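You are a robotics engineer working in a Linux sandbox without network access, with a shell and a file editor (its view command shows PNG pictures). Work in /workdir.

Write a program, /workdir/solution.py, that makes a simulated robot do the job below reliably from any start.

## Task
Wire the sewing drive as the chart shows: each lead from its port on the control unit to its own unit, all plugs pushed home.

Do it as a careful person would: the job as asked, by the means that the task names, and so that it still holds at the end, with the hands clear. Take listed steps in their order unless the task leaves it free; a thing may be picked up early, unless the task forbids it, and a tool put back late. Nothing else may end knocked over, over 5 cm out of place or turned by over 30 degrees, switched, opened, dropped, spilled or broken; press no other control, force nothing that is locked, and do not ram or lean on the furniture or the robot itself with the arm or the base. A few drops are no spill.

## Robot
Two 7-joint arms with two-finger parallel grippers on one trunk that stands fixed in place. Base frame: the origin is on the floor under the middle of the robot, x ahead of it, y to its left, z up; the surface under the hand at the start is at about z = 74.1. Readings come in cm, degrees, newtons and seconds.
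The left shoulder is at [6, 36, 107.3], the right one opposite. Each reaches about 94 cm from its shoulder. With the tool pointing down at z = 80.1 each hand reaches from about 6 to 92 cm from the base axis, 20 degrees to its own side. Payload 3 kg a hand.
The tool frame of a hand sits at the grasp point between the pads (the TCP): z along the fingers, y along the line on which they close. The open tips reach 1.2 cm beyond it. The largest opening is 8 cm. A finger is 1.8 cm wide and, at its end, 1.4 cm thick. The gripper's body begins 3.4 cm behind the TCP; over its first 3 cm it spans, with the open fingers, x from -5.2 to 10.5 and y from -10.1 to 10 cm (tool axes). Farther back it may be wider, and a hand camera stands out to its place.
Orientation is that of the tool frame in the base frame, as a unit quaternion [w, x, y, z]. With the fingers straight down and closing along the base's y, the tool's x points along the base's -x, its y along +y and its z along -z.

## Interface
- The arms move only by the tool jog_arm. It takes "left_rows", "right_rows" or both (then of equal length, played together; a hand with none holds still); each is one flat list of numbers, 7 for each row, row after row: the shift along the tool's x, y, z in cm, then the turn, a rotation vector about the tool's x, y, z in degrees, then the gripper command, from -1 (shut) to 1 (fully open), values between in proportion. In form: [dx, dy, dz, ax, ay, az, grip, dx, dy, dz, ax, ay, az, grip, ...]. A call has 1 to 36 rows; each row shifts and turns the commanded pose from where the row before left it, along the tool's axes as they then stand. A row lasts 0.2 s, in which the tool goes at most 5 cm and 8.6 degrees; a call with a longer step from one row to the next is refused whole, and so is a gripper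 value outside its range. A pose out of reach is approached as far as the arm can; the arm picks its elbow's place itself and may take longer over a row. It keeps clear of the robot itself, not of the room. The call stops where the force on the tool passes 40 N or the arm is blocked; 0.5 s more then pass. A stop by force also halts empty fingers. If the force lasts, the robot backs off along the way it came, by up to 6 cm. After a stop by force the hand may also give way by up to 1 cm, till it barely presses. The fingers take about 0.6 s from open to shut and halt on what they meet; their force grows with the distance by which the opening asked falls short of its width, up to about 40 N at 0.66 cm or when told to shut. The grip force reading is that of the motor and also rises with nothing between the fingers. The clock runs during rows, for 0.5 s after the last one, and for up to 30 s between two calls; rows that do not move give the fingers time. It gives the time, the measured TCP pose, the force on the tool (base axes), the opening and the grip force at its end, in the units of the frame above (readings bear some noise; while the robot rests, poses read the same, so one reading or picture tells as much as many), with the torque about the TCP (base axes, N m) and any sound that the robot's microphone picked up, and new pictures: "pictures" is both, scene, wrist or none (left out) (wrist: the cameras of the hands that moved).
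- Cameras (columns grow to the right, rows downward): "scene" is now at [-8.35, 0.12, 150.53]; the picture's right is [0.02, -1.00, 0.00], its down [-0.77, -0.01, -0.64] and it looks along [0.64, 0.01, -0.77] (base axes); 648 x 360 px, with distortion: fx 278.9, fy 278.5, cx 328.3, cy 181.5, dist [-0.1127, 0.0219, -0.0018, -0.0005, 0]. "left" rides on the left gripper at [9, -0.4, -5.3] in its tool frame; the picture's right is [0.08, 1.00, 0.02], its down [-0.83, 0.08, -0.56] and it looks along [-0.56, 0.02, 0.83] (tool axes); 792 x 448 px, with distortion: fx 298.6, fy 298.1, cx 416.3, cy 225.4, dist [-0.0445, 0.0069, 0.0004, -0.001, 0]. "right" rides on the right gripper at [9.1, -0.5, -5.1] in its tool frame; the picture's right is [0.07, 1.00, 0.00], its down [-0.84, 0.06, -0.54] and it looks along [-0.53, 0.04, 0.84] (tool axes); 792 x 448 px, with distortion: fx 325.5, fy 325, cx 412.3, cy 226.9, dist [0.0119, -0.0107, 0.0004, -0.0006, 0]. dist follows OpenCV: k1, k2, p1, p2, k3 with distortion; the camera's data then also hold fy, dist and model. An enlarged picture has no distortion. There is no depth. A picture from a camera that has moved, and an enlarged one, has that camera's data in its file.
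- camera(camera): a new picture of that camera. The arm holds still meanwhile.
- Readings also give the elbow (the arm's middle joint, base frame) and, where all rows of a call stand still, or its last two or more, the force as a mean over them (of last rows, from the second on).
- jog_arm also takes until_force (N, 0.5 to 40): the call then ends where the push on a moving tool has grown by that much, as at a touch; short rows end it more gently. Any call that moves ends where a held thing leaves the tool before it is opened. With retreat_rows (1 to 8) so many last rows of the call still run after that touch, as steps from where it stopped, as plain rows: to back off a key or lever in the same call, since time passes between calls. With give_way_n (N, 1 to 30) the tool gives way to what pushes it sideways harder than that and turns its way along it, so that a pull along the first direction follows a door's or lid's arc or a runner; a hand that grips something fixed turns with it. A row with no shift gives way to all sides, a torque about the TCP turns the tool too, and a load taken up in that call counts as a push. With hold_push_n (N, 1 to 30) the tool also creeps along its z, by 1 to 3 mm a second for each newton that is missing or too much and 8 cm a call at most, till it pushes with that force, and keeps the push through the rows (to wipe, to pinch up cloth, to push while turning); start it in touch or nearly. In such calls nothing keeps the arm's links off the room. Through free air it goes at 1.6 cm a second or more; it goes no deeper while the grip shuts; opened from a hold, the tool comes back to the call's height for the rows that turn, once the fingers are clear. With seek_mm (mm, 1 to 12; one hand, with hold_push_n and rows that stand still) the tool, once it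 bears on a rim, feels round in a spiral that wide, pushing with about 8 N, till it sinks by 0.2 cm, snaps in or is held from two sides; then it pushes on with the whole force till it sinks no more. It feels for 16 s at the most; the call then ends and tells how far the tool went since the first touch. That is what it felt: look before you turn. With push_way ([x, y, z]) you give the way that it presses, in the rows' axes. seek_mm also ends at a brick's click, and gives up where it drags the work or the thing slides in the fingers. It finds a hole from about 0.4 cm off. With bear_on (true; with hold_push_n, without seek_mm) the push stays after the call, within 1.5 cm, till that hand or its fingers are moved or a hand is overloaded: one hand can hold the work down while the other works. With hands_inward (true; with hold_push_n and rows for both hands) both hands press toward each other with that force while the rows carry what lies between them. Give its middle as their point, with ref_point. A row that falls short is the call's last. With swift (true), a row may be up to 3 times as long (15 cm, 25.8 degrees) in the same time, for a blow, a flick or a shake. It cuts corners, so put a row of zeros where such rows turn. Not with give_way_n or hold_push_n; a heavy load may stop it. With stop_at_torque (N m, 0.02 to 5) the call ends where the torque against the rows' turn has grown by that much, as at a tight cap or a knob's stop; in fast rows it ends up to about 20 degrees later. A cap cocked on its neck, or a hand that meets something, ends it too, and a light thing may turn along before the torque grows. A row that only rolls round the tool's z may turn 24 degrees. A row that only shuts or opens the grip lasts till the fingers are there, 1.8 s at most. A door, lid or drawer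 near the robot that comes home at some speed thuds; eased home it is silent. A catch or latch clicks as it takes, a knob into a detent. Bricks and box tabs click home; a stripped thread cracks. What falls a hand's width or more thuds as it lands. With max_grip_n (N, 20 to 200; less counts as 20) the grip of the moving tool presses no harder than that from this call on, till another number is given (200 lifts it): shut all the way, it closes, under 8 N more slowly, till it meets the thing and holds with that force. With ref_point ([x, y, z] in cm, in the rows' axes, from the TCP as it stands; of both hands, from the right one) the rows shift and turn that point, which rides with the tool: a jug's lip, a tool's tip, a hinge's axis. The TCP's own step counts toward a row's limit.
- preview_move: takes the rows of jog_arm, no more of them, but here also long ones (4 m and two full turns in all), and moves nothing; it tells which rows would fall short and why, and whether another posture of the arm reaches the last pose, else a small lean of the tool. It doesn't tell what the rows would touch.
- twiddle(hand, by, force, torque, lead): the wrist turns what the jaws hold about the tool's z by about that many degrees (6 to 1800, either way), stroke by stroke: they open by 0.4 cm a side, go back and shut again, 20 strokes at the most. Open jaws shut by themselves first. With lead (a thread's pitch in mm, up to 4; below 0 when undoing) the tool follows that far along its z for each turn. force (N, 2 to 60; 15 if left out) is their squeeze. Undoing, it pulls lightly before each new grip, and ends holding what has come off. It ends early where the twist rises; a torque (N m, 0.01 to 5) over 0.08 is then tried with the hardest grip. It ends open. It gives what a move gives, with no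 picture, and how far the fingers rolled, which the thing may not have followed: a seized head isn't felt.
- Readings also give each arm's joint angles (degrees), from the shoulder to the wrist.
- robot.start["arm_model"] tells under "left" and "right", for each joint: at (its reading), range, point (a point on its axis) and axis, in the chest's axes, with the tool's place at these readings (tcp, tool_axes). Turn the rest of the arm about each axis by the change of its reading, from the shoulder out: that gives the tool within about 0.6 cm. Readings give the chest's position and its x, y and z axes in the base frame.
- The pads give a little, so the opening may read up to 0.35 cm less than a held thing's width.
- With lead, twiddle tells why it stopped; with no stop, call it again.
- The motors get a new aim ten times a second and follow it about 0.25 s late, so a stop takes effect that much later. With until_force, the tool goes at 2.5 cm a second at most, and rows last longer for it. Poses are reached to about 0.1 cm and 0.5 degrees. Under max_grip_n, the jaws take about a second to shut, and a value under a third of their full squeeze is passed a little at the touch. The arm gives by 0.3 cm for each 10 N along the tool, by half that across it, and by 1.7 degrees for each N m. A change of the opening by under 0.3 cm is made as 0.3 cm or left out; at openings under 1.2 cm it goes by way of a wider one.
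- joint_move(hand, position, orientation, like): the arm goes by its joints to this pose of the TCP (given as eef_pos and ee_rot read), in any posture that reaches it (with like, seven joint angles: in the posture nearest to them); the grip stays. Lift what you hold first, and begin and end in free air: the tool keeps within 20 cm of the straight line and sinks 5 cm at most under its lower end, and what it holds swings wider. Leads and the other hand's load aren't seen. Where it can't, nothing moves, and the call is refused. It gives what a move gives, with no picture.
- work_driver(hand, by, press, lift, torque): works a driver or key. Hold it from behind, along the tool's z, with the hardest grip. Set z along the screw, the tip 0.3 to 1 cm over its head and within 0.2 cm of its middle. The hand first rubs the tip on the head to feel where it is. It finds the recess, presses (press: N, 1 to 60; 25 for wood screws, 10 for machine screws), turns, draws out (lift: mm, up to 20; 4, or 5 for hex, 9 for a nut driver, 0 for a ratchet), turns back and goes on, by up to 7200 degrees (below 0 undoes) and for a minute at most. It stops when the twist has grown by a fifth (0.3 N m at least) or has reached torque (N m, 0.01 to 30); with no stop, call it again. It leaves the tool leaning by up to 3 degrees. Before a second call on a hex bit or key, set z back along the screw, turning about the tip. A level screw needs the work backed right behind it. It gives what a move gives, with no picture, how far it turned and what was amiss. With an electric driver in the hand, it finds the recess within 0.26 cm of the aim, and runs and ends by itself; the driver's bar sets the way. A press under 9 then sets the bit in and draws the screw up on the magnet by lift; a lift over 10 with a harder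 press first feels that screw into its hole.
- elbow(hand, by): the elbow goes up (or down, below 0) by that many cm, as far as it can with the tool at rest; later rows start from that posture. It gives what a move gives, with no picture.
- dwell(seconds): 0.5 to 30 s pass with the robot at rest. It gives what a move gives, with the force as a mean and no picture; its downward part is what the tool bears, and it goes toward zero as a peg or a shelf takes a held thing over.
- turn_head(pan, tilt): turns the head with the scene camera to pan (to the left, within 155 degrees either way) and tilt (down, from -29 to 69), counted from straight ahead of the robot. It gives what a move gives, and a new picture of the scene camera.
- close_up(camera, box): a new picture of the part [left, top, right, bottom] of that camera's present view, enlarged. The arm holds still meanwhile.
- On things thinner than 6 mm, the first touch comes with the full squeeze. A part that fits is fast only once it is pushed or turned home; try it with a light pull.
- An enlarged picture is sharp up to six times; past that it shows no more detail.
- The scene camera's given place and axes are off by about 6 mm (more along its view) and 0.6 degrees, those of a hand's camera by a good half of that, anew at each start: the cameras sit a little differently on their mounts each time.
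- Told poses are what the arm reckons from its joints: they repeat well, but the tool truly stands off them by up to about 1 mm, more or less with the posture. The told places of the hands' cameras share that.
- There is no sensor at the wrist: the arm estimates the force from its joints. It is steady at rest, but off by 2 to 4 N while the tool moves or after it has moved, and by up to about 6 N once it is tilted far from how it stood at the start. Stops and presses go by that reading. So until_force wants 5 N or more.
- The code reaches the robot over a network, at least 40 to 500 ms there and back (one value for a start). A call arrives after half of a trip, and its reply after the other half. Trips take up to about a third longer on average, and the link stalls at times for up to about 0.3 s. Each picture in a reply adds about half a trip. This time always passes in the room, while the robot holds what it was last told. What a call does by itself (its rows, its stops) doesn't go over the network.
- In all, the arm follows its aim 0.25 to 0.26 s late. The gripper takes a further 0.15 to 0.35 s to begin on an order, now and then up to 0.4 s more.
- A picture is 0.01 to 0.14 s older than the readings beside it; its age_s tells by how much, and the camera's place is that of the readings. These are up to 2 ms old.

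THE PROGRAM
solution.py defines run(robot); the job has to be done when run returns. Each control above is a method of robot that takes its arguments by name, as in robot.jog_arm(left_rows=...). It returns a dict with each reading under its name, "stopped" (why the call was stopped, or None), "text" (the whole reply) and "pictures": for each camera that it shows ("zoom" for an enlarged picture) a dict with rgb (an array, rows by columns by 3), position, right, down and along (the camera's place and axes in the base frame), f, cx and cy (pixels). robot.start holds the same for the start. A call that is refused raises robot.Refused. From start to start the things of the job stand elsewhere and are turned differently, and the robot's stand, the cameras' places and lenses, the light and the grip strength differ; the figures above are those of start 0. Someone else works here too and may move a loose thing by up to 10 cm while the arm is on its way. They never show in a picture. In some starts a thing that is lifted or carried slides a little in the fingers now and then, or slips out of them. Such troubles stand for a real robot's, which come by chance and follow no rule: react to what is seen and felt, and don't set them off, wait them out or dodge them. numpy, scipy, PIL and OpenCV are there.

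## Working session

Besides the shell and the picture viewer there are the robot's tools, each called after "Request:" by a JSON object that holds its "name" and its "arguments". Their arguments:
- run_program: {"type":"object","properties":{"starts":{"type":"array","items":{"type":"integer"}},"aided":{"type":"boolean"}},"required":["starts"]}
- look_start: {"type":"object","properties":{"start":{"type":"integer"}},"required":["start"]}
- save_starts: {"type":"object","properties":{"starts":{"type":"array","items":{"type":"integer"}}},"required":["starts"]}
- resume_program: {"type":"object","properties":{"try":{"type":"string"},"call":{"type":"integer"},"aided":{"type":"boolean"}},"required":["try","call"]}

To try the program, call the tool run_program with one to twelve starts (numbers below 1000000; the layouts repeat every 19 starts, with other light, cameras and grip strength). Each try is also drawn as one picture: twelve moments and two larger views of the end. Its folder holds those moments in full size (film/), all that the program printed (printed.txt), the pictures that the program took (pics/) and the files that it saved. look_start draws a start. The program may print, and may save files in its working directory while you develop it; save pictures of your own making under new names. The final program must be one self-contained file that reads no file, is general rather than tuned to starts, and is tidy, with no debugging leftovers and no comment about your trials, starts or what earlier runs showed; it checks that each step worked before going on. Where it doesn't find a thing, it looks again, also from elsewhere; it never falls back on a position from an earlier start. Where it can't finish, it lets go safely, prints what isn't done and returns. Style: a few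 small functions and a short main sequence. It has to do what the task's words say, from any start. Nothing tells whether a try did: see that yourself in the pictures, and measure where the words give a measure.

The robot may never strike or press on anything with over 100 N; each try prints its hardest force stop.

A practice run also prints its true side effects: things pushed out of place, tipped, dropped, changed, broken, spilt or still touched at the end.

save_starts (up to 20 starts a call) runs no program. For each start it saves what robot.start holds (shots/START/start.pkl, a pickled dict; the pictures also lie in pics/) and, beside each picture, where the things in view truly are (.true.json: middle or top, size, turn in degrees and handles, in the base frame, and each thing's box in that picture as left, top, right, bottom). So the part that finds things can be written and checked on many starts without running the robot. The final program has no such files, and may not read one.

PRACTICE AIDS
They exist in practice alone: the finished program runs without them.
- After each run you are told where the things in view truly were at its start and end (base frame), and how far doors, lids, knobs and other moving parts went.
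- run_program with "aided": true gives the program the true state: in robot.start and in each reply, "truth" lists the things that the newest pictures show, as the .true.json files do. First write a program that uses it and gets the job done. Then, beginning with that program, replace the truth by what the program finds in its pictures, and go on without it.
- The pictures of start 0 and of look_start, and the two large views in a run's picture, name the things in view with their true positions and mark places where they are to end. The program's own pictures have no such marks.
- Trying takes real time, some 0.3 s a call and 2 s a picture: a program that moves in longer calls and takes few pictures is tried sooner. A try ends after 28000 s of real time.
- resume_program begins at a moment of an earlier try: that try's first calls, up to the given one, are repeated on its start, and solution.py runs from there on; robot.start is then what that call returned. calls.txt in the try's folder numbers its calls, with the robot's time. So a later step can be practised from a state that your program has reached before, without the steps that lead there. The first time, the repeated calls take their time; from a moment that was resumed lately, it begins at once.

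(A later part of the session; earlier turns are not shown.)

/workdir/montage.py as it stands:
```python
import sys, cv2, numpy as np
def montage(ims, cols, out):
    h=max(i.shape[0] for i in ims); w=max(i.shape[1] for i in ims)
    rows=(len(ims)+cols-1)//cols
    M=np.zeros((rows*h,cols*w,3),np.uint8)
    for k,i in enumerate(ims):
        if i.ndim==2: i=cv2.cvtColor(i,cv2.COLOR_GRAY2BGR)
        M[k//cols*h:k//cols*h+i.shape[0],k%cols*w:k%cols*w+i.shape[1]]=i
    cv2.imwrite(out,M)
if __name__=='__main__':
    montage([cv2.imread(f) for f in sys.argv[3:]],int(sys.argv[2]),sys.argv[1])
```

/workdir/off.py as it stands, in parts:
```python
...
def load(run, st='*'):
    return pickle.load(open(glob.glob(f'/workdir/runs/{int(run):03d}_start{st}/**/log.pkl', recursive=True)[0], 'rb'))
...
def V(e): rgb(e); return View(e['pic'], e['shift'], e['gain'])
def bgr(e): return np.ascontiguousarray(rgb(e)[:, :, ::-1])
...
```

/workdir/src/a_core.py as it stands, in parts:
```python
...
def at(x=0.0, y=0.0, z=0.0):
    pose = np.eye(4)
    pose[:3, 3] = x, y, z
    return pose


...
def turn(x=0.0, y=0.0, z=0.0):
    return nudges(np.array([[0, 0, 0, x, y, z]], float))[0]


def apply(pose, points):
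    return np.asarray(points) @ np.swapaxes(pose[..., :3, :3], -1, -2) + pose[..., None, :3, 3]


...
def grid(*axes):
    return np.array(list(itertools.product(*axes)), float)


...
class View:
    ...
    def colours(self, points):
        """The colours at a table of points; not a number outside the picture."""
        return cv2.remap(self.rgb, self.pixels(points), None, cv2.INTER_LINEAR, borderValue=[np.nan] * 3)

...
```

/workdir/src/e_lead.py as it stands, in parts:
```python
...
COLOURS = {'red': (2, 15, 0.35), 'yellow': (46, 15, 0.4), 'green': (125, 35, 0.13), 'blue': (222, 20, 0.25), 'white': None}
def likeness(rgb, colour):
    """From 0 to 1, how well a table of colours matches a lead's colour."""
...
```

```bash
cd /workdir && cat src/e_lead.py src/f_chart.py src/g_pick.py
```

```text
# The leads. A plug's frame lies in the middle of its body, z toward the cord and y along its width.

# For each colour: its hue, how far that may stray, and the saturation from which on it counts.
COLOURS = {'red': (2, 15, 0.35), 'yellow': (46, 15, 0.4), 'green': (125, 35, 0.13), 'blue': (222, 20, 0.25), 'white': None}


def likeness(rgb, colour):
    """From 0 to 1, how well a table of colours matches a lead's colour."""
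    hue, saturation, value = cv2.split(cv2.cvtColor(np.nan_to_num(rgb), cv2.COLOR_RGB2HSV))
    if COLOURS[colour] is None:
        return (2 - saturation / 0.15).clip(0, 1) * (value / 60 - 0.8).clip(0, 1)
    own_hue, stray, palest = COLOURS[colour]
    return (1.7 - np.abs((hue - own_hue + 180) % 360 - 180) / stray).clip(0, 1) * (5 * (saturation - palest)).clip(0, 1)


def difference(rgb, other):
    return np.tanh(2.5 * norm(np.log((rgb + 15.0) / (other + 15.0)), axis=-1))


class Lead:
    """A lead, its place in the chart, and the look of its plugs."""

    def __init__(self, colour, slot, scale):
        self.colour, self.slot, self.is_round = colour, slot, slot in (0, 4)
        self.size = scale * np.array((1.3, 1.3, 2.7) if self.is_round else (1.35, 1.75, 2.7))
        rounded = np.repeat(oblong(1.05, 1.45), 2, 0) + ring(0.16, 8)
        body, nose, length = (ring(0.672, 16), ring(0.25, 8), 0.82) if self.is_round else (rounded, oblong(0.85, 1.15), 1.25)
        sleeve = np.vstack([prism(ring(0.39, 8), 1.34, 2.34, 0.4, taper=0.65), prism(ring(0.17, 4), 2.34, 3.5)])
        metal = prism(nose, -1.34 - length, -1.34, 0.4)
        painted = np.vstack([prism(body, -1.34, 1.34, 0.4), sleeve[sleeve[:, 1, 2] > 0]])
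        self.shape = np.vstack([painted, metal[metal[:, 0, 2] < -1.35]]) * np.float32(scale)
        self.painted = np.arange(len(self.shape)) < len(painted)
        self.core = scale * grid([0], [-0.3, 0.3], [-0.9, -0.3, 0.3, 0.9])
        self.nose, self.seat = scale * length, at(z=1.35 * scale)
        self.lying, self.plugged, self.missed = [], [], []

    def misses(self, plug):
        """How often it could not be picked up at this place."""
        return sum(apart(plug, missed) < 1 for missed in self.missed)

    def match(self, views, poses, gap):
        """How well the pictures show a plug at each of these poses."""
        total = 1
        for view in views:
            inside, outside, share = view.across(self.shape, poses, gap)
            paint = likeness(inside, self.colour) * (1 - 0.5 * likeness(outside, self.colour))
            filled = likeness(view.colours(apply(poses, self.core)), self.colour).mean(1)
            total = total * (filled * np.nansum(share * difference(inside, outside) * np.where(self.painted, paint, 0.7), 1)).clip(0.02)
        return total ** (1 / len(views))

    def find(self, views, seeds, spread, gaps=(0.3, 0.05), rounds=20):
        """The pose of a plug near the seeds, and how well it shows."""
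        return search(lambda poses, gap: self.match(views, poses, gap), seeds, spread, gaps, rounds)

    def blobs(self, views, drive):
        """The places on the table that look most like a plug-sized patch of the lead's colour."""
        places = apply(drive.frame, grid(np.linspace(-26, 16, 120), np.linspace(-63, 63, 360), [0.8])).reshape(120, 360, 3)
        strength = 1
        for view in views:
            rgb = np.nan_to_num(view.colours(places))
            around = cv2.medianBlur(np.uint8(rgb.clip(0, 255)), 19)
            on_table = cv2.blur(cv2.cvtColor(rgb, cv2.COLOR_RGB2HSV)[..., 1], (13, 13)) > 0.15
            strength = strength * on_table * likeness(rgb, self.colour) * difference(rgb, around)
        strength = cv2.GaussianBlur(cv2.erode(strength, np.ones((3, 3))), (0, 0), 1)
        peaks = (strength == cv2.dilate(strength, np.ones((5, 5)))) & (strength > 0.005)
        peaks[peaks] = clearance(places[peaks][:, None], drive.obstacles()) > -0.3
        return places[peaks][np.argsort(-strength[peaks])[:16]]

    def lying_plugs(self, views, drive):
        """What may be plugs on the table, each as its pose and how well it shows."""
        ways = nudges(grid([-0.6, 0, 0.6], [-0.6, 0, 0.6], [0], [0], [0], range(0, 360, 20))) @ turn(y=90)
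        seeds = np.reshape([at(*blob) @ ways for blob in self.blobs(views, drive)], (-1, 4, 4))
        scores, plugs = self.match(views, seeds, 0.3) if len(seeds) else np.zeros(1), []
        for _ in range(4):
            if scores.max() > 0.15:
                seed = seeds[scores.argmax()]
                plugs += [self.find(views, seed @ turn(x=flip), (0.25, 0.3, 0.4, 10, 4, 8), (0.3, 0.12), 10) for flip in (0, 180)]
                scores[norm(seeds[:, :3, 3] - seed[:3, 3], axis=1) < 1.1] = 0
        return plugs


def read_chart(view, frame):
    """The leads' colours from the left port to the right one, as the chart's five upright bars show them."""
    board = frame @ at(30, 26, 13) @ turn(y=-75)
    rgb = np.nan_to_num(view.colours(apply(board, grid(range(56, -56, -1), range(150, -150, -1), [0]) / 4).reshape(112, 300, 3)), nan=1)
    bars = 255 * rgb / cv2.morphologyEx(rgb, cv2.MORPH_CLOSE, np.ones((1, 15)))
    found = []
    for colour in filter(COLOURS.get, COLOURS):
        upright = cv2.GaussianBlur(cv2.blur(likeness(bars, colour), (5, 45)), (0, 0), 1.5)
        _, strength, _, place = cv2.minMaxLoc(upright)
        found.append((place, colour, strength))
    places, colours, strengths = zip(*sorted(found))
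    steps = np.diff(places, axis=0)
    pitch = np.median(steps, axis=0)
    gaps = steps[:, 0] / max(pitch[0], 1)
    if min(strengths) < 0.15 or not 22 < pitch[0] < 42 or np.abs(gaps - gaps.round()).max() > 0.25 or not 2.5 < gaps.sum() < 4.5:
        raise Setback('the chart cannot be read')

    def on_chart(place):
        paper, band = (cv2.getRectSubPix(rgb, (9, 9), (float(place[0]), float(place[1] + down))) for down in (0, 40))
        return np.median(paper) / np.median(band)
    white = 1 + gaps.argmax() if gaps.max() > 1.5 else 4 * (on_chart(places[3] + pitch) > on_chart(places[0] - pitch))
    return [*colours[:white], 'white', *colours[white:]]


# Picking a lead up.

def gripper_points(opening):
    """Points on those parts of a hand that can meet something below it, in the tool frame."""
    fingers = [(x, side * (opening / 2 + y), z) for x in (-0.8, 0, 0.8) for side in (-1, 1)
               for y, z in ((0, 1.2), (0.7, 1.2), (1.4, 1.2), (1.6, -0.6), (2.5, -2.4))]
    across = np.linspace(-10, 10, 15)
    return np.vstack([fingers, grid([-1.4, 1.4], across, [-3.4]), grid([-2.2, 2.2], across, [-4.3]),
                      grid([-5.2, -3.5], [-1.5, 1.5], [-4.5]), grid([9.3], [-1.5, 1.5], [-4.8]),
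                      grid([7.3, 11.2], [-1.5, 1.5], [-6.5]), grid([-4.4, 4.4], [-4, 0, 4], [-10])])


def clearance(points, boxes):
    """For each set of points, the least distance to any of the boxes; below 0 inside one."""
    return np.min([(np.abs(apply(inverse(pose), points)) - np.divide(size, 2)).max(-1).min(-1) for pose, size in boxes], 0)


def plan_grip(hand, plug, size, obstacles, others):
    """The best way to grip a lying plug from above, by its body or else by its sleeve: cost, tool pose and opening."""
    leans = grid([0], [0], [-0.15, 0, 0.15, 0.3], [-12, -8, -4, 0, 4, 8, 12], [-30, -15, 0, 15, 30], [-24, -12, 0, 12, 24])
    grips = []
    for along, width, handicap in ((0, size[1], 0), (-0.8, size[1], 0.1), (0.8, size[1], 0.1), (1.1 * size[2], 0.4, 0.5)):
        spot, opening = apply(plug, [(0, 0, along)])[0], width + 1.2
        for flip in (0, 180):
            level = at(*spot) @ turn(z=heading(plug[:, 2]) + flip)
            wrist = (hand.side * (heading(level[:, 0]) - heading(spot[:2] - hand.shoulder)) + 225) % 360 - 180
            poses = level @ nudges(leans) @ at(z=0.85) @ DOWN
            points = apply(poses, gripper_points(opening))
            bite = 1.23 - apply(inverse(poses) @ level, [(0, width / 2, 0), (0, -width / 2, 0)])[..., 2].max(1)
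            shortfalls = [0.6 - clearance(points, obstacles), 0.3 - clearance(points, [(plug, size), *others]),
                          0.3 - (points[..., 2].min(1) - plug[2, 3] + size[0] / 2), 0.35 - bite]
            costs = handicap + [6, 30, 20, 20] @ np.clip(shortfalls, 0, None) ** 2 + np.abs(leans[:, 3:]) @ [0.008, 0.004, 0.008]
            grips.append((costs.min() + (wrist / 135) ** 6, poses[costs.argmin()], opening))
    return min(grips, key=lambda grip: grip[0])


def survey(rig, drive, leads, ahead):
    """Looks over the table with both hands and notes where the plugs of these leads lie."""
    views = {hand: [] for hand in rig.hands}
    for aside in (28, 18):
        rig.move({hand: drive.over(ahead, aside * hand.side, 25) for hand in rig.hands})
        for hand in rig.hands:
            views[hand].append(hand.look(drive.frame @ at(-5, 24 * hand.side), (40, 60, 0)))
    for lead in leads:
        found = [plug for hand in rig.hands for plug in lead.lying_plugs(views[hand], drive)]
        lead.lying = []
        for pose, score in sorted(found, key=lambda plug: 0.1 * lead.misses(plug[0]) - plug[1]):
            if score > 0.3 and len(lead.lying) < 2 and all(apart(pose, other) > 1.2 for other, _ in lead.lying):
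                lead.lying.append((pose, score))
        note('survey', lead.colour, [(p[:3, 3].round(1).tolist(), round(float(s), 2)) for p, s in lead.lying])


def choose_plug(hands, drive, lead, leads):
    """The hand, the lying plug, the tool pose and the opening for the easiest grip on a lead."""
    choices = []
    for plug, score in lead.lying:
        hand = min(hands, key=lambda hand: norm(plug[:2, 3] - hand.shoulder))
        others = [(pose @ at(z=-0.4), other.size + (0, 0, 1.6)) for other in leads for pose, _ in other.lying if pose is not plug]
        cost, grip, opening = plan_grip(hand, plug, lead.size, drive.obstacles(), others)
        choices.append((cost + lead.misses(plug) + 8 * max(0.5 - score, 0), hand, plug, grip, opening))
    if not choices:
        raise Setback(f'the {lead.colour} lead is not to be seen')
    note('choices', [(round(float(c[0]), 2), round(c[4], 1)) for c in choices])
    return min(choices, key=lambda choice: choice[0])[1:]


def pick_up(rig, drive, lead, leads):
    """Finds a lead on the table and takes it by one end."""
    survey(rig, drive, leads, RANDOM.uniform(-17, -13))
    hand, plug, grip, _ = choose_plug(rig.hands, drive, lead, leads)
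    rig.other(hand).move(drive.rest(rig.other(hand)))
    above, views = at(*plug[:3, 3]) @ turn(z=heading(-grip[:, 0])), []
    hand.move(above @ at(z=22) @ DOWN)
    for shift in ((-4, 3, 16), (0, -2, 11)):
        hand.move(above @ at(*shift) @ DOWN)
        views.append(hand.look(plug, (2, 13, 13)))
    for other in leads:
        other.lying = [other.find(views, pose, (0.3, 0.3, 0.4, 8, 6, 15)) if apart(pose, plug) < 5 else (pose, 0)
                       for pose, _ in other.lying]
    lead.lying = [(pose, score if score > 0.25 else -1) for pose, score in lead.lying]
    note('close', [(p[:3, 3].round(2).tolist(), round(float(s), 2)) for p, s in lead.lying])
    if max(score for _, score in lead.lying) < 0:
        lead.missed.append(plug)
        raise Setback(f'the {lead.colour} plug is no longer where it was seen')
    _, plug, grip, hand.opening = choose_plug([hand], drive, lead, leads)
    lead.missed.append(plug)
    hand.move(at(z=7) @ grip @ at(z=-2.5), grip @ at(z=-2.5), step=2)
    short = hand.feel(grip, 10)
    note('down', round(short, 2), hand.opening, grip[:3, 2].round(2)); debug_look(hand, plug)
    if short > 0.6:
        raise Setback('the fingers met something on their way down')
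    hand.set_opening(0)
    hand.plug = inverse(hand.pose) @ plug
    note('picked', hand.reading('grip_width'))
    if not hand.holds or hand.reading('grip_width') > lead.size[1] + 0.45:
        hand.set_opening(hand.reading('grip_width') + 1.2)
        raise Setback(f'the grip on the {lead.colour} plug failed')
    hand.move(at(z=24) @ hand.pose, step=1, until_force=15)
    lead.missed.clear()
```

```bash
cd /workdir && cat src/h_hang.py src/i_plug.py src/j_main.py src/dev.py
```

```text
# Getting a plug upright: one hand lets the lead hang, and the other takes the lower plug as it will plug it in.

GRIP = at(-0.2, 0, 0.6) @ turn(y=-35) @ DOWN
HANGING_HEIGHT = 9


def hang(holder, drive, spot, twist):
    """Lets the lead hang still over a spot: two touches on the table stop its swing."""
    cord = (DOWN @ holder.plug)[:3, 2:]
    fall = cord[:, 1] + [*(6.5 * cord[:2, 0] / norm(cord[:2, 0])), 5.5 * cord[2, 0] - 39.3]
    yaw = twist - 180 * holder.side * holder.cord_ahead
    yaw -= 180 * holder.side * round((holder.side * yaw + 100) / 280)

    def with_plug_at(height):
        return spot @ at(z=height) @ turn(z=yaw) @ at(*-fall) @ DOWN
    top = with_plug_at(15)
    holder.move(at(*(drive.frame @ at(-10, drive.local(holder.pose)[1]) - top)[:2, 3]) @ top, top, with_plug_at(-1), step=2.5)
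    holder.move(with_plug_at(4.5), with_plug_at(0.5), with_plug_at(HANGING_HEIGHT), step=0.35)
    if not holder.holds:
        raise Setback('the lead slipped out')


def find_hanging_plug(taker, lead, expected, stance):
    """The pose of a plug that hangs near the expected one."""
    views, span = [], np.arange(-5, 5.1, 0.9)
    for aside in (6, -6):
        taker.move(expected @ at(-7, aside * taker.side, 14) @ stance)
        views.append(taker.look(expected, (8, 10, 12)))
    seeds = expected @ nudges(grid(span, span, span, [0], [0], [0, 90]))
    plug, score = lead.find(views, seeds, (0.5, 0.5, 0.5, 14, 14, 25), (0.4, 0.08))
    note('far', round(score, 2), (inverse(expected) @ plug)[:3, 3].round(1), angles(inverse(expected) @ plug).round(), versus(plug, lead))
    if score > 0.2:
        taker.move(at(*(plug - expected)[:3, 3]) @ expected @ at(-5, 0, 6) @ stance)
        views.append(taker.look(plug, (5, 5, 9)))
        fits = [lead.find(views, plug @ turn(z=spin), (0.3, 0.3, 0.3, 10, 10, 15), (0.3, 0.08)) for spin in (0, 45, 90, 135)]
        plug, score = max(fits, key=lambda fit: fit[1])
        note('near', np.round([f[1] for f in fits], 2), angles(inverse(expected) @ plug).round(), versus(plug, lead)); joints(*taker.rig.hands)
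    if score < 0.25:
        raise Setback(f'the hanging {lead.colour} plug is not to be seen')
    return plug


def measure_held_plug(hand, lead):
    """Notes how the plug sits between the fingers. Where the picture leaves doubt, it sits as it did."""
    before, span = hand.pose @ hand.plug, np.arange(-1.2, 1.3, 0.3)
    view = hand.look(before, (3, 3, 7))

    def likely(poses):
        return 1 - 0.2 * np.tanh(norm((poses - before)[:, :3, 3], axis=1))

    def sharpness(poses, gap):
        inside, outside, share = view.across(lead.shape, poses, gap)
        return likely(poses) * np.nansum(share * np.tanh(norm(inside - outside, axis=-1) / 40), 1)
    rough, _ = search(lambda poses, gap: likely(poses) * lead.match([view], poses, gap),
                      before @ nudges(grid(span, [0], span, [0], [0], [0])), (0.3, 0.1, 0.2, 3, 0, 0), (0.2, 0.05))
    plug, score = max((search(sharpness, seed, (0.15, 0.05, 0.1, 1.5, 0, 0), (0.06, 0.02), 16) for seed in (before, rough)),
                      key=lambda fit: fit[1])
    hand.plug = inverse(hand.pose) @ plug
    note('held', round(score, 2), hand.reading('grip_width'), (GRIP @ hand.plug)[:3, 3].round(2), angles(GRIP @ hand.plug).round(), versus(plug, lead))
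    hand.ready = score > 0.25 and norm((GRIP @ hand.plug)[:3, 3]) < 1.1


def take_hanging_plug(rig, drive, lead, holder):
    """The free hand takes the lower plug. It leans sideways, so that the cord passes beside it."""
    taker, twist = rig.other(holder), 0
    places = apply(drive.frame, grid([-10], holder.side * np.arange(16, 37), [0]))
    place = min(places, key=lambda place: abs(norm(place[:2] - taker.shoulder) - 75))
    spot = at(*place) @ turn(z=heading(place[:2] - taker.shoulder) - 8 * taker.side)
    taker.opening = 8
    taker.move(drive.rest(taker))
    taker.unwind(drive.rest(taker))
    for _ in range(2):
        hang(holder, drive, spot, twist)
        plug = find_hanging_plug(taker, lead, spot @ at(z=HANGING_HEIGHT), turn(x=19 * taker.side) @ GRIP)
        spin = 0 if lead.is_round else (angles(inverse(spot) @ plug)[0] + 90) % 180 - 90
        if abs(spin) < 30:
            break
        twist -= spin
        taker.move(at(z=12) @ taker.pose, drive.rest(taker))
    else:
        raise Setback('the hanging plug faces the wrong way')
    facing = at(*(plug - spot)[:3, 3]) @ spot @ turn(z=np.clip(spin, -15, 15))
    x, y, z = (inverse(facing) @ plug)[:3, 2]
    grip = facing @ turn(x=19 * taker.side - 0.6 * heading([z, y])) @ turn(y=np.clip(heading([z, x]), -25, 12)) @ GRIP
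    taker.move(at(*-4 * facing[:3, 0]) @ grip, step=2)
    taker.move(grip, step=1)
    debug_look(taker, plug); note('before', versus(plug, lead)); joints(taker)
    taker.set_opening(0)
    if taker.reading('grip_width') < lead.size[1] - 0.4:
        taker.set_opening(8)
        raise Setback(f'the fingers missed the hanging {lead.colour} plug')
    x, _, z = (GRIP @ inverse(grip) @ plug)[:3, 2]
    taker.plug, y = inverse(GRIP) @ turn(y=heading([z, x])), drive.local(spot)[1]
    rig.move({holder: drive.facing(holder, -11, y + 2 * holder.side, 42), taker: drive.facing(taker, -13, y + 15 * taker.side, 15, 25)},
             {holder: drive.facing(holder, -13, drive.middle + 13 * holder.side, 20, 10),
              taker: drive.facing(taker, -13, drive.middle + 13 * taker.side, 13, 15)}, step=3)
    debug_scene(rig); joints(*rig.hands)
    measure_held_plug(taker, lead)


def set_down(rig, drive, hand):
    """Lays the plug in this hand on the table; the other hand keeps close if it holds the other end."""
    other, y = rig.other(hand), drive.middle + 13 * hand.side
    if other.holds:
        rig.move({hand: drive.facing(hand, -14, y, 16), other: drive.facing(other, -13, y + 26 * other.side, 14, 20)})
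    else:
        y = drive.local(hand.pose)[1]
        other.move(drive.rest(other))
        hand.move(drive.facing(hand, -14, y, 16), step=2)
    hand.move(drive.facing(hand, -14, y, 7), step=2)
    hand.feel(drive.facing(hand, -14, y, 2.6), 8)
    debug_scene(rig); joints(*rig.hands)
    hand.set_opening(5)
    hand.move(at(z=12) @ hand.pose, step=2)


# Plugging in.

def approach(rig, drive, lead, hand, guess):
    """Brings a hand over a socket, with the other one close by if it holds the other end, and finds the socket."""
    other, (_, y, _) = rig.other(hand), drive.local(guess)
    waiting = drive.facing(other, -7, y + 25 * other.side, 17, 20)
    if not other.holds:
        other.move(at(z=24 - drive.local(other.pose)[2]) @ other.pose, drive.over(-12, y + 42 * other.side, 26))
        waiting = other.pose
    rig.move({hand: drive.over(-8, y, 18, lean=10), other: waiting})
    measure_held_plug(hand, lead)
    views = []
    for shift in ((-3, 0, 12), (0, 0, 6.5)):
        hand.move(guess @ at(*shift) @ GRIP, step=2.5)
        views.append(hand.look(guess, (4.5, 4.5, 1)))
    joints(hand, other); debug_scene(rig)
    return find_socket(views, mouth(lead.is_round, drive.scale), guess, (1, 1, 0.6), 0 if lead.is_round else 2)


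def push_home(hand, lead, seat):
    """Presses the plug down toward its seat. Tells whether it is home, rather than standing on the rim."""
    for force, least in ((12, 0.1), (24, 0.35), (34, 0)):
        hand.feel(at(z=-2) @ seat @ inverse(hand.plug), force, step=0.2)
        height = (inverse(seat) @ hand.pose @ hand.plug)[2, 3]
        note('push', force, (inverse(seat) @ hand.pose @ hand.plug)[:3, 3].round(2), hand.reading('wrist_force'), hand.rig.readings.get('heard'))
        if 'snap' in str(hand.rig.readings.get('heard')):
            return True
        if height > lead.nose - least or not hand.holds:
            return False
    return False


def plug_in(rig, drive, lead):
    """Plugs the lead into its unit or, once that is done, into its port."""
    holding = [hand for hand in rig.hands if hand.holds]
    guess = drive.port(lead.slot) if lead.plugged else drive.unit_socket(lead.slot)
    hand = holding[0 if lead.slot < 2 or lead.slot == 2 and guess[1, 3] > 0 else -1]
    socket = approach(rig, drive, lead, hand, guess)
    for x, y in ((0, 0), (0.3, 0), (-0.3, 0), (0, 0.15), (0, -0.15), (0.25, 0.15), (0.25, -0.15), (-0.25, 0.15), (-0.25, -0.15)):
        measure_held_plug(hand, lead)
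        if not (hand.holds and hand.ready):
            raise Setback(f'the {lead.colour} plug has slid in the fingers')
        seat = socket @ at(x, y) @ lead.seat
        for gap in (1.0, 0.5):
            hand.move(at(z=lead.nose + gap) @ seat @ inverse(hand.plug), step=1)
        debug_look(hand, seat)
        if push_home(hand, lead, seat):
            lead.plugged.append((hand, seat))
            hand.set_opening(lead.size[1] + 0.9)
            hand.move(socket @ at(-3, 0, 1.5) @ inverse(socket) @ hand.pose, socket @ at(-6, 0, 9) @ GRIP, step=1.5)
            debug_look(hand, seat); note('seated', versus(seat, lead))
            hand.move(socket @ at(-11, 0, 15) @ turn(y=-10) @ DOWN)
            return
        hand.move(at(z=2) @ hand.pose, step=1)
    hand.ready = False
    raise Setback(f'the {lead.colour} plug does not go in')


def unplug(rig, drive, lead):
    """Takes the plugged end out again, to let the lead hang from it."""
    hand, seat = lead.plugged[-1]
    rig.move({hand: drive.rest(hand) for hand in rig.hands})
    hand.opening = lead.size[1] + 1.5
    hand.move(seat @ at(-11, 0, 14) @ turn(y=-10) @ DOWN, seat @ at(-4, 0, 2) @ GRIP)
    hand.move(seat @ GRIP, step=0.5, until_force=12)
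    hand.set_opening(0)
    if not hand.holds:
        lead.plugged.pop()
        raise Setback(f'the {lead.colour} plug has left its socket')
    hand.move(at(z=3) @ hand.pose, step=0.3)
    lead.plugged.pop()
    hand.move(at(z=16) @ hand.pose, step=1, until_force=15)
    measure_held_plug(hand, lead)


# The job.

def back_off(rig, drive):
    """After a setback: empty hands open and draw back, and both rise clear of the table."""
    for hand in rig.hands:
        if not hand.holds:
            hand.set_opening(max(hand.opening, 2.5))
            rig.head_for({hand: hand.pose @ at(z=-4)}, step=1.5)
        rig.head_for({hand: at(z=max(18 - drive.local(hand.pose)[2], 0)) @ hand.pose}, step=2)


def next_step(rig, drive, lead, leads):
    """Does what comes next for a lead, going by which ends are held and which are plugged in."""
    holding = [hand for hand in rig.hands if hand.holds]
    unready = [hand for hand in holding if not hand.ready]
    if len(holding) + len(lead.plugged) == 2:
        if unready:
            set_down(rig, drive, min(unready, key=lambda hand: hand.since))
        else:
            plug_in(rig, drive, lead)
    elif holding:
        take_hanging_plug(rig, drive, lead, holding[0])
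    elif lead.plugged:
        unplug(rig, drive, lead)
    else:
        pick_up(rig, drive, lead, leads)


def clear_hands(rig, drive):
    """Lays down what is still held and takes both hands away."""
    for hand in rig.hands:
        if hand.holds:
            set_down(rig, drive, hand)
        hand.opening = 8
    rig.move({hand: drive.rest(hand) for hand in rig.hands})
    for hand in rig.hands:
        hand.unwind(drive.rest(hand))


def wire(rig, drive, lead, leads):
    """Works on a lead till both ends are home or it has taken too many steps."""
    for _ in range(STEPS):
        if len(lead.plugged) == 2:
            break
        try:
            next_step(rig, drive, lead, leads)
        except (Setback, rig.robot.Refused) as setback:
            print(f'{lead.colour} lead: {setback}')
            note('SETBACK', setback, where(), rig.readings['text'][:200] if 'get there' in str(setback) else ''); joints(*rig.hands); debug_scene(rig)
            back_off(rig, drive)
    clear_hands(rig, drive)
    debug_scene(rig)


def look_round(rig):
    """Calibrates the hand cameras, reads the chart and measures the drive."""
    rig.move({hand: at(44, 48 * hand.side, 102) @ DOWN for hand in rig.hands})
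    for hand in rig.hands:
        hand.calibrate()
    scene = View(rig.robot.camera(camera='scene')['pictures']['scene'])
    rough = find_drive(scene)
    colours = read_chart(View(rig.close_up('scene', scene.pixels(apply(rough, [(30, 62, 26), (30, -10, 0)])))), rough)
    drive = Drive(rig.hands[int(rough[1, 3] < 0)], rough)
    note(colours, drive.scale, drive.frame[:3, 3])
    return drive, [Lead(colours[slot], slot, drive.scale) for slot in (2, 1, 3, 0, 4)]


def run(robot):
    rig = Rig(robot)
    drive, leads = look_round(rig)
    for lead in leads:
        wire(rig, drive, lead, [lead for lead in leads if not lead.plugged])
    for lead in leads:
        if len(lead.plugged) < 2:
            print(f'Not done: the {lead.colour} lead is not plugged in at both ends.')


import pickle, time
LOG = []
TAG = ['']
_close_up = Rig.close_up
_look = Hand.look
class _Spy:
    def __init__(s, robot): s._r = robot; s.truth = robot.start.get('truth')
    def __getattr__(s, k):
        a = getattr(s._r, k)
        if k != 'close_up': return a
        def f(**kw):
            r = a(**kw); s.truth = r.get('truth'); return r
        return f
_init = Rig.__init__
def _rig_init(self, robot): _init(self, _Spy(robot))
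Rig.__init__ = _rig_init
def _cu(self, camera, pixels):
    import sys
    pic = _close_up(self, camera, pixels)
    names, f = [], sys._getframe(1)
    colour = None
    while f:
        names.append(f.f_code.co_name)
        if colour is None and 'lead' in f.f_locals: colour = getattr(f.f_locals['lead'], 'colour', None)
        f = f.f_back
    names = [n for n in names if not n.startswith(('_', '<', 'look'))]
    LOG.append(dict(pic=dict(pic), cam=camera, tag=TAG[0] or names[0], colour=colour, shift=0.0, gain=1.0, time=self.readings['time'],
                    poses={h.name: h.pose for h in self.hands}, width={h.name: h.reading('grip_width') for h in self.hands},
                    truth=[t for t in self.robot.truth or [] if 'plug' in t['name']]))
    return pic
Rig.close_up = _cu
def _lk(self, place, size):
    v = _look(self, place, size)
    LOG[-1].update(shift=self.pose[:3, :3] @ self.camera_error, gain=self.gain, place=place)
    v.index = len(LOG) - 1
    return v
Hand.look = _lk
def save_log(): pickle.dump(LOG, open('log.pkl', 'wb'))

RIG = []
NOTES = []
def note(*a):
    NOTES.append(f"{RIG[0].readings['time'] if RIG else 0:6.1f} " + ' '.join(str(x) for x in a))
_init2 = Rig.__init__
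def _rig_init2(self, robot): _init2(self, robot); RIG.append(self)
Rig.__init__ = _rig_init2
def save_log():
    for e in LOG:
        if 'rgb' in e['pic']: e['pic']['png'] = cv2.imencode('.jpg', e['pic'].pop('rgb'), [cv2.IMWRITE_JPEG_QUALITY, 97, cv2.IMWRITE_JPEG_SAMPLING_FACTOR, cv2.IMWRITE_JPEG_SAMPLING_FACTOR_444])[1]
    pickle.dump(LOG, open('log.pkl', 'wb')); open('notes.txt', 'w').write('\n'.join(NOTES) + '\n')
def joints(*hs): note('   joints', *[np.round(h.reading('joint angles')).astype(int).tolist() for h in hs])
np.set_printoptions(suppress=True, linewidth=200)
STEPS = 8
def debug_look(hand, place): hand.look(place, (7, 7, 8)); LOG[-1]['tag'] = 'd_' + __import__('sys')._getframe(1).f_code.co_name
def debug_scene(rig): rig.close_up('scene', np.array([[170, 20], [490, 240]])); LOG[-1]['tag'] = 's_' + __import__('sys')._getframe(1).f_code.co_name
def where():
    import traceback, sys
    return [f'{f.name}:{f.lineno}' for f in traceback.extract_tb(sys.exc_info()[2])][2:-1]
def versus(P, lead):
    T = [t for t in RIG[0].robot.truth or [] if t['name'] == lead.colour + ' plug']
    if not T: return f'#{len(LOG) - 1}'
    t = min(T, key=lambda t: norm(t['centre'] - P[:3, 3]))
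    return f"#{len(LOG) - 1} true {(inverse(P) @ [*t['centre'], 1])[:3].round(2)} tilt {np.degrees(np.arccos(min(P[2, 2], 1))):.0f}/{t['tilt']} yaw {(t['yaw'] - heading(P[:, 1]) + 90) % 180 - 90:.0f}"
_run = run
def run(robot):
    t0 = time.time()
    try: _run(robot)
    finally: note('real', round(time.time() - t0), 'cpu', round(time.process_time())); save_log()
```

```bash
cd /workdir && cat off.py ed.py sh2.py film.py t_lie.py t_top.py x1.py ids.py; ls runs | tail -30; nproc; free -g
```

```text
import pickle, glob, sys, time, os
from montage import montage
for _f in sorted(glob.glob('/workdir/src/[a-y]_*.py')): exec(compile(open(_f).read(), _f, 'exec'))
np.set_printoptions(suppress=True, linewidth=200)
def load(run, st='*'):
    return pickle.load(open(glob.glob(f'/workdir/runs/{int(run):03d}_start{st}/**/log.pkl', recursive=True)[0], 'rb'))
def survey_log(st): return load(9 if st == 14 else 10 if st < 12 else 11, st)
def rgb(e):
    p = e['pic']
    if 'rgb' not in p: p['rgb'] = cv2.imdecode(p['png'], 1)
    return p['rgb']
def V(e): rgb(e); return View(e['pic'], e['shift'], e['gain'])
def bgr(e): return np.ascontiguousarray(rgb(e)[:, :, ::-1])
def draw(im, view, shape, pose, col=(0, 0, 255), r=1):
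    w = view.across(shape, pose[None], .1)[2][0]
    for u, v in view.pixels(apply(pose, shape[w > 1e-4, 0])):
        if abs(u) < 1e4 and abs(v) < 1e4: cv2.circle(im, (int(round(u)), int(round(v))), r, col, -1)
    return im
def crop(im, view, P, half, size=200):
    u, v = view.pixels(P); s = half * norm(view.matrix[0] - view.matrix[2] * (view.matrix[0] @ view.matrix[2])) / ((P - view.eye) @ view.matrix[2])
    k = size / 2 / s
    return cv2.warpAffine(im, np.float32([[k, 0, size / 2 - k * u], [0, k, size / 2 - k * v]]), (size, size))
def label(im, s): cv2.putText(im, s, (3, 14), 0, .45, (255, 0, 255), 1); return im
def flat(view, pose, X, Y, s=20, mul=1):
    xs, ys = np.arange(X, -X, -1 / s), np.arange(Y, -Y, -1 / s)
    G = np.stack([*np.meshgrid(xs, ys, indexing='ij'), np.zeros((len(xs), len(ys)))], -1)
    return np.uint8(np.nan_to_num(view.colours(apply(pose, G)) * mul).clip(0, 255)[:, :, ::-1]).copy()
def note(*a): pass
def sub(f, a, b):
    s = open(f).read(); assert s.count(a) == 1, (f, a, s.count(a)); open(f, 'w').write(s.replace(a, b))
from off import *
ims=[]; cols=int(sys.argv[1]); w=min(1500//cols,792)
for a in sys.argv[2:]:
    r,s,idx=a.split(':'); L=load(r,s)
    for k in idx.split(','):
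        for i in ([int(k)] if k.lstrip('-').isdigit() else [i for i,e in enumerate(L) if k in (e['tag'],f"{e['tag']}.{e['colour']}")]):
            e=L[i]; ims.append(label(cv2.resize(bgr(e),(w,w*448//792),interpolation=cv2.INTER_AREA),f"{s}: {i} {e['tag']} {e.get('time')}"))
montage(ims,cols,'v/a.png')
import cv2,glob,sys
from montage import montage
ims=[]
for a in sys.argv[2:]:
    r,s,i=a.split(':'); f=sorted(glob.glob(f'runs/{int(r):03d}_start{s}/film/*.png'))
    for k in i.split(','):
        im=cv2.imread(f[int(k)]); cv2.putText(im,s+' '+f[int(k)].split('/')[-1],(3,14),0,.45,(255,0,255),1); ims.append(im)
c=int(sys.argv[1]); w=min(640,1500//c)
montage([cv2.resize(i,(w,w*400//640),interpolation=cv2.INTER_AREA) for i in ims],c,'v/b.png')
from off import *
SL={'red':0,'green':1,'yellow':2,'blue':3,'white':4}
F=pickle.load(open('frames.pkl','rb')); good=[];t0=time.time()
for st in range(19):
    L=survey_log(st); B,k=F[st][:2]; out=[]; D=Drive.__new__(Drive); D.frame,D.scale=B,k
    for c in SL:
        ld=Lead(c,SL[c],k); T=[t for t in L[0]['start_truth'] if t['name']==c+' plug']; hit=set()
        for h in (0,1):
            vs=[V(L[10+h]),V(L[12+h])]
            for P,s in ld.lying_plugs(vs,D):
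                d=[norm(P[:3,3]-t['centre']) for t in T]
                if d and min(d)<1:
                    t=T[np.argmin(d)]; hit.add(np.argmin(d)); a=(heading(P[:,2])-t['yaw'])%180-90; good.append((SL[c],s,min(d),abs(a)))
                    if s<.35 or abs(a)>12 or P[1,2]*(-1 if c[0] in 'rw' else 1)<0: out.append(f'{c} weak {s:.2f} a{a:.0f} {P[1,2]:.1f}')
                elif s>.27: out.append(f'{c} FALSE {s:.2f} {(inverse(B)@P)[:3,3].round(0)}')
        out+=[f'{c} MISS {(inverse(B)@[*t["centre"],1])[:3].round(0)}' for j,t in enumerate(T) if j not in hit and any(all(np.isfinite(V(L[i+h]).colours((t['centre']+grid([-1,1],[-1,1],[0]))[None])).all() for i in (10,12)) for h in (0,1))]
    if out: print(st,'; '.join(out))
g=np.array(good); print(time.time()-t0)
for c in SL: print(c,np.percentile(g[g[:,0]==SL[c],1:],[0,10,50,90,100],axis=0).T.round(2).tolist())
from off import *
F=pickle.load(open('frames.pkl','rb')); ims=[]
COL={'red':(0,0,255),'yellow':(0,255,255),'green':(0,200,0),'blue':(255,0,0),'white':(255,255,255)}
def masks(view,B,side):
    places=apply(B,grid(np.arange(8,-26,-.1),side*np.arange(50,0,-.1),[.3])).reshape(340,500,3)
    rgb=np.nan_to_num(view.colours(places))
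    table=np.float32(cv2.medianBlur(np.uint8(rgb.clip(0,255)),61))
    ratio=np.log((rgb+10)/(table+10))
    W={'red':(1,-1.3,.3),'yellow':(.6,1,-1),'green':(-1.3,1.3,0),'blue':(-.6,-.4,1),'white':(-.4,0,1)}
    on=cv2.cvtColor(table,cv2.COLOR_RGB2HSV)[...,1]>.15
    return rgb,{c:on*likeness(rgb,c)*(ratio@W[c]>.25)>.5 for c in COL}
for st in map(int,sys.argv[1:]):
    L=survey_log(st); B=F[st][0]
    for h,s in((0,1),(1,-1)):
        im,M=masks(V(L[10+h]),B,s); o=np.zeros(im.shape,np.uint8)
        for c in M: o[M[c]]=COL[c]
        K=cv2.getStructuringElement(cv2.MORPH_ELLIPSE,(13,13))
        print(st,h,{a+'<'+b:n for a in M for b in M if a!=b for n in [int((cv2.morphologyEx(np.uint8(M[a]),cv2.MORPH_CLOSE,K)&M[b]&~M[a]).sum())] if n})
        ims+=[label(cv2.resize(np.uint8(im.clip(0,255))[:,:,::-1],(375,255)),str(st)),cv2.resize(o,(375,255),interpolation=cv2.INTER_AREA)]
montage(ims,4,'v/a.png')

class Done(Exception): pass
_push = push_home
def staged(hand, R, **opt):
    out = []
    for force in (12, 24, 34):
        hand.rig.head_for({hand: at(z=-2) @ R}, step=.2, until_force=force, **opt)
        h = (hand.pose - R)[:3, 3]; out.append(round(float(h[2]), 2))
        if 'snap' in str(hand.rig.readings.get('heard')): return True, out
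        if h[2] > CFG['nose'] - .1 and force > 12: break
    return False, out
def seek(hand, R):
    hand.rig.jog({hand: [[0.0] * 6 + [-1]] * 3}, hold_push_n=28, seek_mm=5, push_way=(-hand.pose[2, :3]).tolist())
    r = hand.rig.readings
    return 'snap' in str(r.get('heard')), [(hand.pose - R)[:3, 3].round(2), r['stopped'], [l for l in r['text'].split('\n') if not l.startswith(('left_', 'right_', 'time', 'chest', 'head'))]]
def push_home(hand, lead, seat):
    if not _push(hand, lead, seat): return False
    CFG['nose'] = lead.nose
    R0 = hand.pose
    F = at(*-seat[:3, 3]) @ seat
    tip = seat @ at(z=-1.35 - lead.nose)
    def regrip():
        hand.set_opening(lead.size[1] + .6); hand.move(R0, step=.3); hand.set_opening(0)
    regrip(); R0 = hand.pose
    for dx, dy, p in ((0, 0, 0), (.15, 0, 0), (-.15, 0, 0), (.3, 0, 0), (-.3, 0, 0), (0, .12, 0), (0, -.12, 0), (0, .25, 0), (0, 0, 6), (0, 0, -6), (.3, -.2, 0), (-.45, 0, 0)):
        hand.move(at(z=lead.nose + .9) @ R0, step=.5)
        R = tip @ at(dx, dy) @ turn(y=p) @ inverse(tip) @ R0
        hand.move(at(z=lead.nose + .4) @ R, step=.5)
        t0 = hand.rig.readings['time']
        ok, out = {'A': staged, 'B': seek, 'C': lambda h, R: staged(h, R, give_way_n=5)}[CFG['s']](hand, R)
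        note('TRIAL', CFG['s'], (dx, dy, p), ok, round(hand.rig.readings['time'] - t0, 1), out)
        if not ok:
            hand.move(at(z=lead.nose + .9) @ R, at(z=lead.nose + .5) @ R0, step=.5)
            ok, out = staged(hand, R0)
            note('   again', ok, out)
            if not ok: break
        regrip()
    raise Done
CFG = {}
def _run(robot):
    st = start_id(robot)
    CFG['s'], colour = {17: ('A', 'yellow'), 0: ('B', 'yellow'), 13: ('C', 'blue'), 3: ('A', 'red'), 4: ('B', 'white'), 5: ('C', 'white')}[st]
    rig = Rig(robot)
    drive, leads = look_round(rig)
    try: wire(rig, drive, [l for l in leads if l.colour == colour][0], leads)
    except Done: pass

IDS = {(68.63, 12.27, 100.76): 3, (54.79, 18.86, 99.26): 8, (54.24, 36.07, 102.17): 5, (55.68, 23.04, 108.58): 17, (51.09, 7.17, 100.42): 9, (57.25, 23.33, 107.02): 2, (65.41, 12.55, 109.11): 11, (47.05, 24.16, 109.82): 13, (40.59, 6.2, 105.17): 6, (53.44, 0.69, 102.99): 14, (51.29, 25.0, 100.67): 19, (59.08, 14.41, 104.61): 7, (59.88, 22.31, 100.82): 0, (54.93, 19.97, 110.05): 10, (52.62, 37.73, 104.94): 18, (56.3, 23.5, 102.7): 15, (49.15, 22.84, 108.3): 12, (59.42, 15.4, 108.77): 16, (60.21, 16.98, 109.13): 4, (55.17, 11.65, 104.75): 1}
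def start_id(robot): return IDS[min(IDS, key=lambda p: norm(np.subtract(p, robot.start["left_eef_pos"])))]
011_start16
011_start17
011_start18
012_start0
012_start17
013_start17
014_start17
015_start0
015_start17
016_start0
017_start17
018_start0
018_start17
019_start0
019_start17
020_start0
020_start17
021_start17
022_start0
022_start13
022_start17
022_start3
022_start4
022_start9
023_start0
023_start13
023_start17
023_start3
023_start4
023_start5
2
               total        used        free      shared  buff/cache   available
Mem:               3           0           3           0           0           3
Swap:              0           0           0
```

View /workdir/start0/pics/000_scene.png

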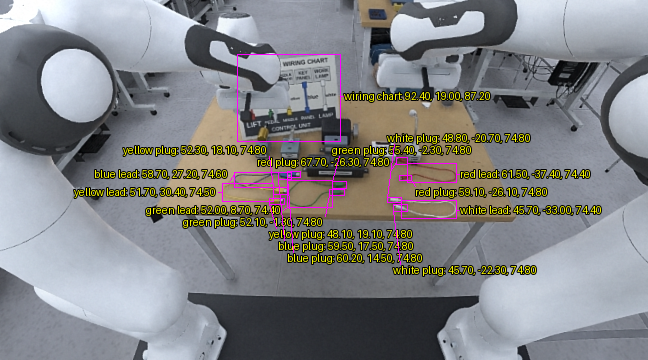

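```bash
cd /workdir && cat > t_chart.py <<'E'
from off import *
F=pickle.load(open('frames.pkl','rb')); ims=[]
print(F[0][2:] if len(F[0])>2 else '')
for run,st in ((22,9),(23,3),(22,3),(23,5)):
    L=load(run,st); e=L[2]; v=V(e); B=F[st][0]
    board = B @ at(30, 26, 13) @ turn(y=-75)
    r = np.nan_to_num(v.colours(apply(board, grid(range(56, -56, -1), range(150, -150, -1), [0]) / 4).reshape(112, 300, 3)), nan=1)
    bars = 255 * r / cv2.morphologyEx(r, cv2.MORPH_CLOSE, np.ones((1, 15)))
    for colour in filter(COLOURS.get, COLOURS):
        up = cv2.GaussianBlur(cv2.blur(likeness(bars, colour), (5, 45)), (0, 0), 1.5)
        print(st,colour,cv2.minMaxLoc(up)[1::2])
    ims+=[cv2.resize(bgr(e),(600,336)),cv2.resize(np.uint8(r.clip(0,255))[:,:,::-1],(600,336))]
montage(ims,2,'v/a.png')
E
python3 t_chart.py
```

```text
[array([[ 0.99974517,  0.02257442,  0.        , 70.54423606],
       [-0.02257442,  0.99974517,  0.        , 27.53725422],
       [ 0.        ,  0.        ,  1.        , 78.56845802],
       [ 0.        ,  0.        ,  0.        ,  1.        ]]), array([[ 0.9995877 ,  0.02871277,  0.        , 70.40264843],
       [-0.02871277,  0.9995877 ,  0.        , 16.5309525 ],
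       [ 0.        ,  0.        ,  1.        , 77.96508454],
       [ 0.        ,  0.        ,  0.        ,  1.        ]]), array([[ 0.99989485,  0.0145011 ,  0.        , 73.49970577],
       [-0.0145011 ,  0.99989485,  0.        , -1.24035048],
       [ 0.        ,  0.        ,  1.        , 79.75667518],
       [ 0.        ,  0.        ,  0.        ,  1.        ]]), array([[  0.99991716,   0.01287141,   0.        ,  69.63236184],
       [ -0.01287141,   0.99991716,   0.        , -19.72194815],
       [  0.        ,   0.        ,   1.        ,  76.97997592],
       [  0.        ,   0.        ,   0.        ,   1.        ]]), array([[  0.99974517,   0.02257442,   0.        ,  69.4272266 ],
       [ -0.02257442,   0.99974517,   0.        , -31.22783241],
       [  0.        ,   0.        ,   1.        ,  77.50411564],
       [  0.        ,   0.        ,   0.        ,   1.        ]])]
9 red (0.41535279154777527, (87, 59))
9 yellow (0.4855853021144867, (148, 63))
9 green (0.5033993721008301, (117, 61))
9 blue (0.5433525443077087, (178, 65))
3 red (0.39473915100097656, (86, 43))
3 yellow (0.4273187816143036, (142, 48))
3 green (0.4680798649787903, (114, 45))
3 blue (0.5116631984710693, (171, 49))
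3 red (0.39436212182044983, (86, 44))
3 yellow (0.4266080856323242, (142, 48))
3 green (0.46835416555404663, (114, 45))
3 blue (0.5127827525138855, (171, 49))
5 red (0.3634338974952698, (56, 54))
5 yellow (0.4311620593070984, (118, 62))
5 green (0.4510710835456848, (86, 58))
5 blue (0.5202357769012451, (151, 64))
```

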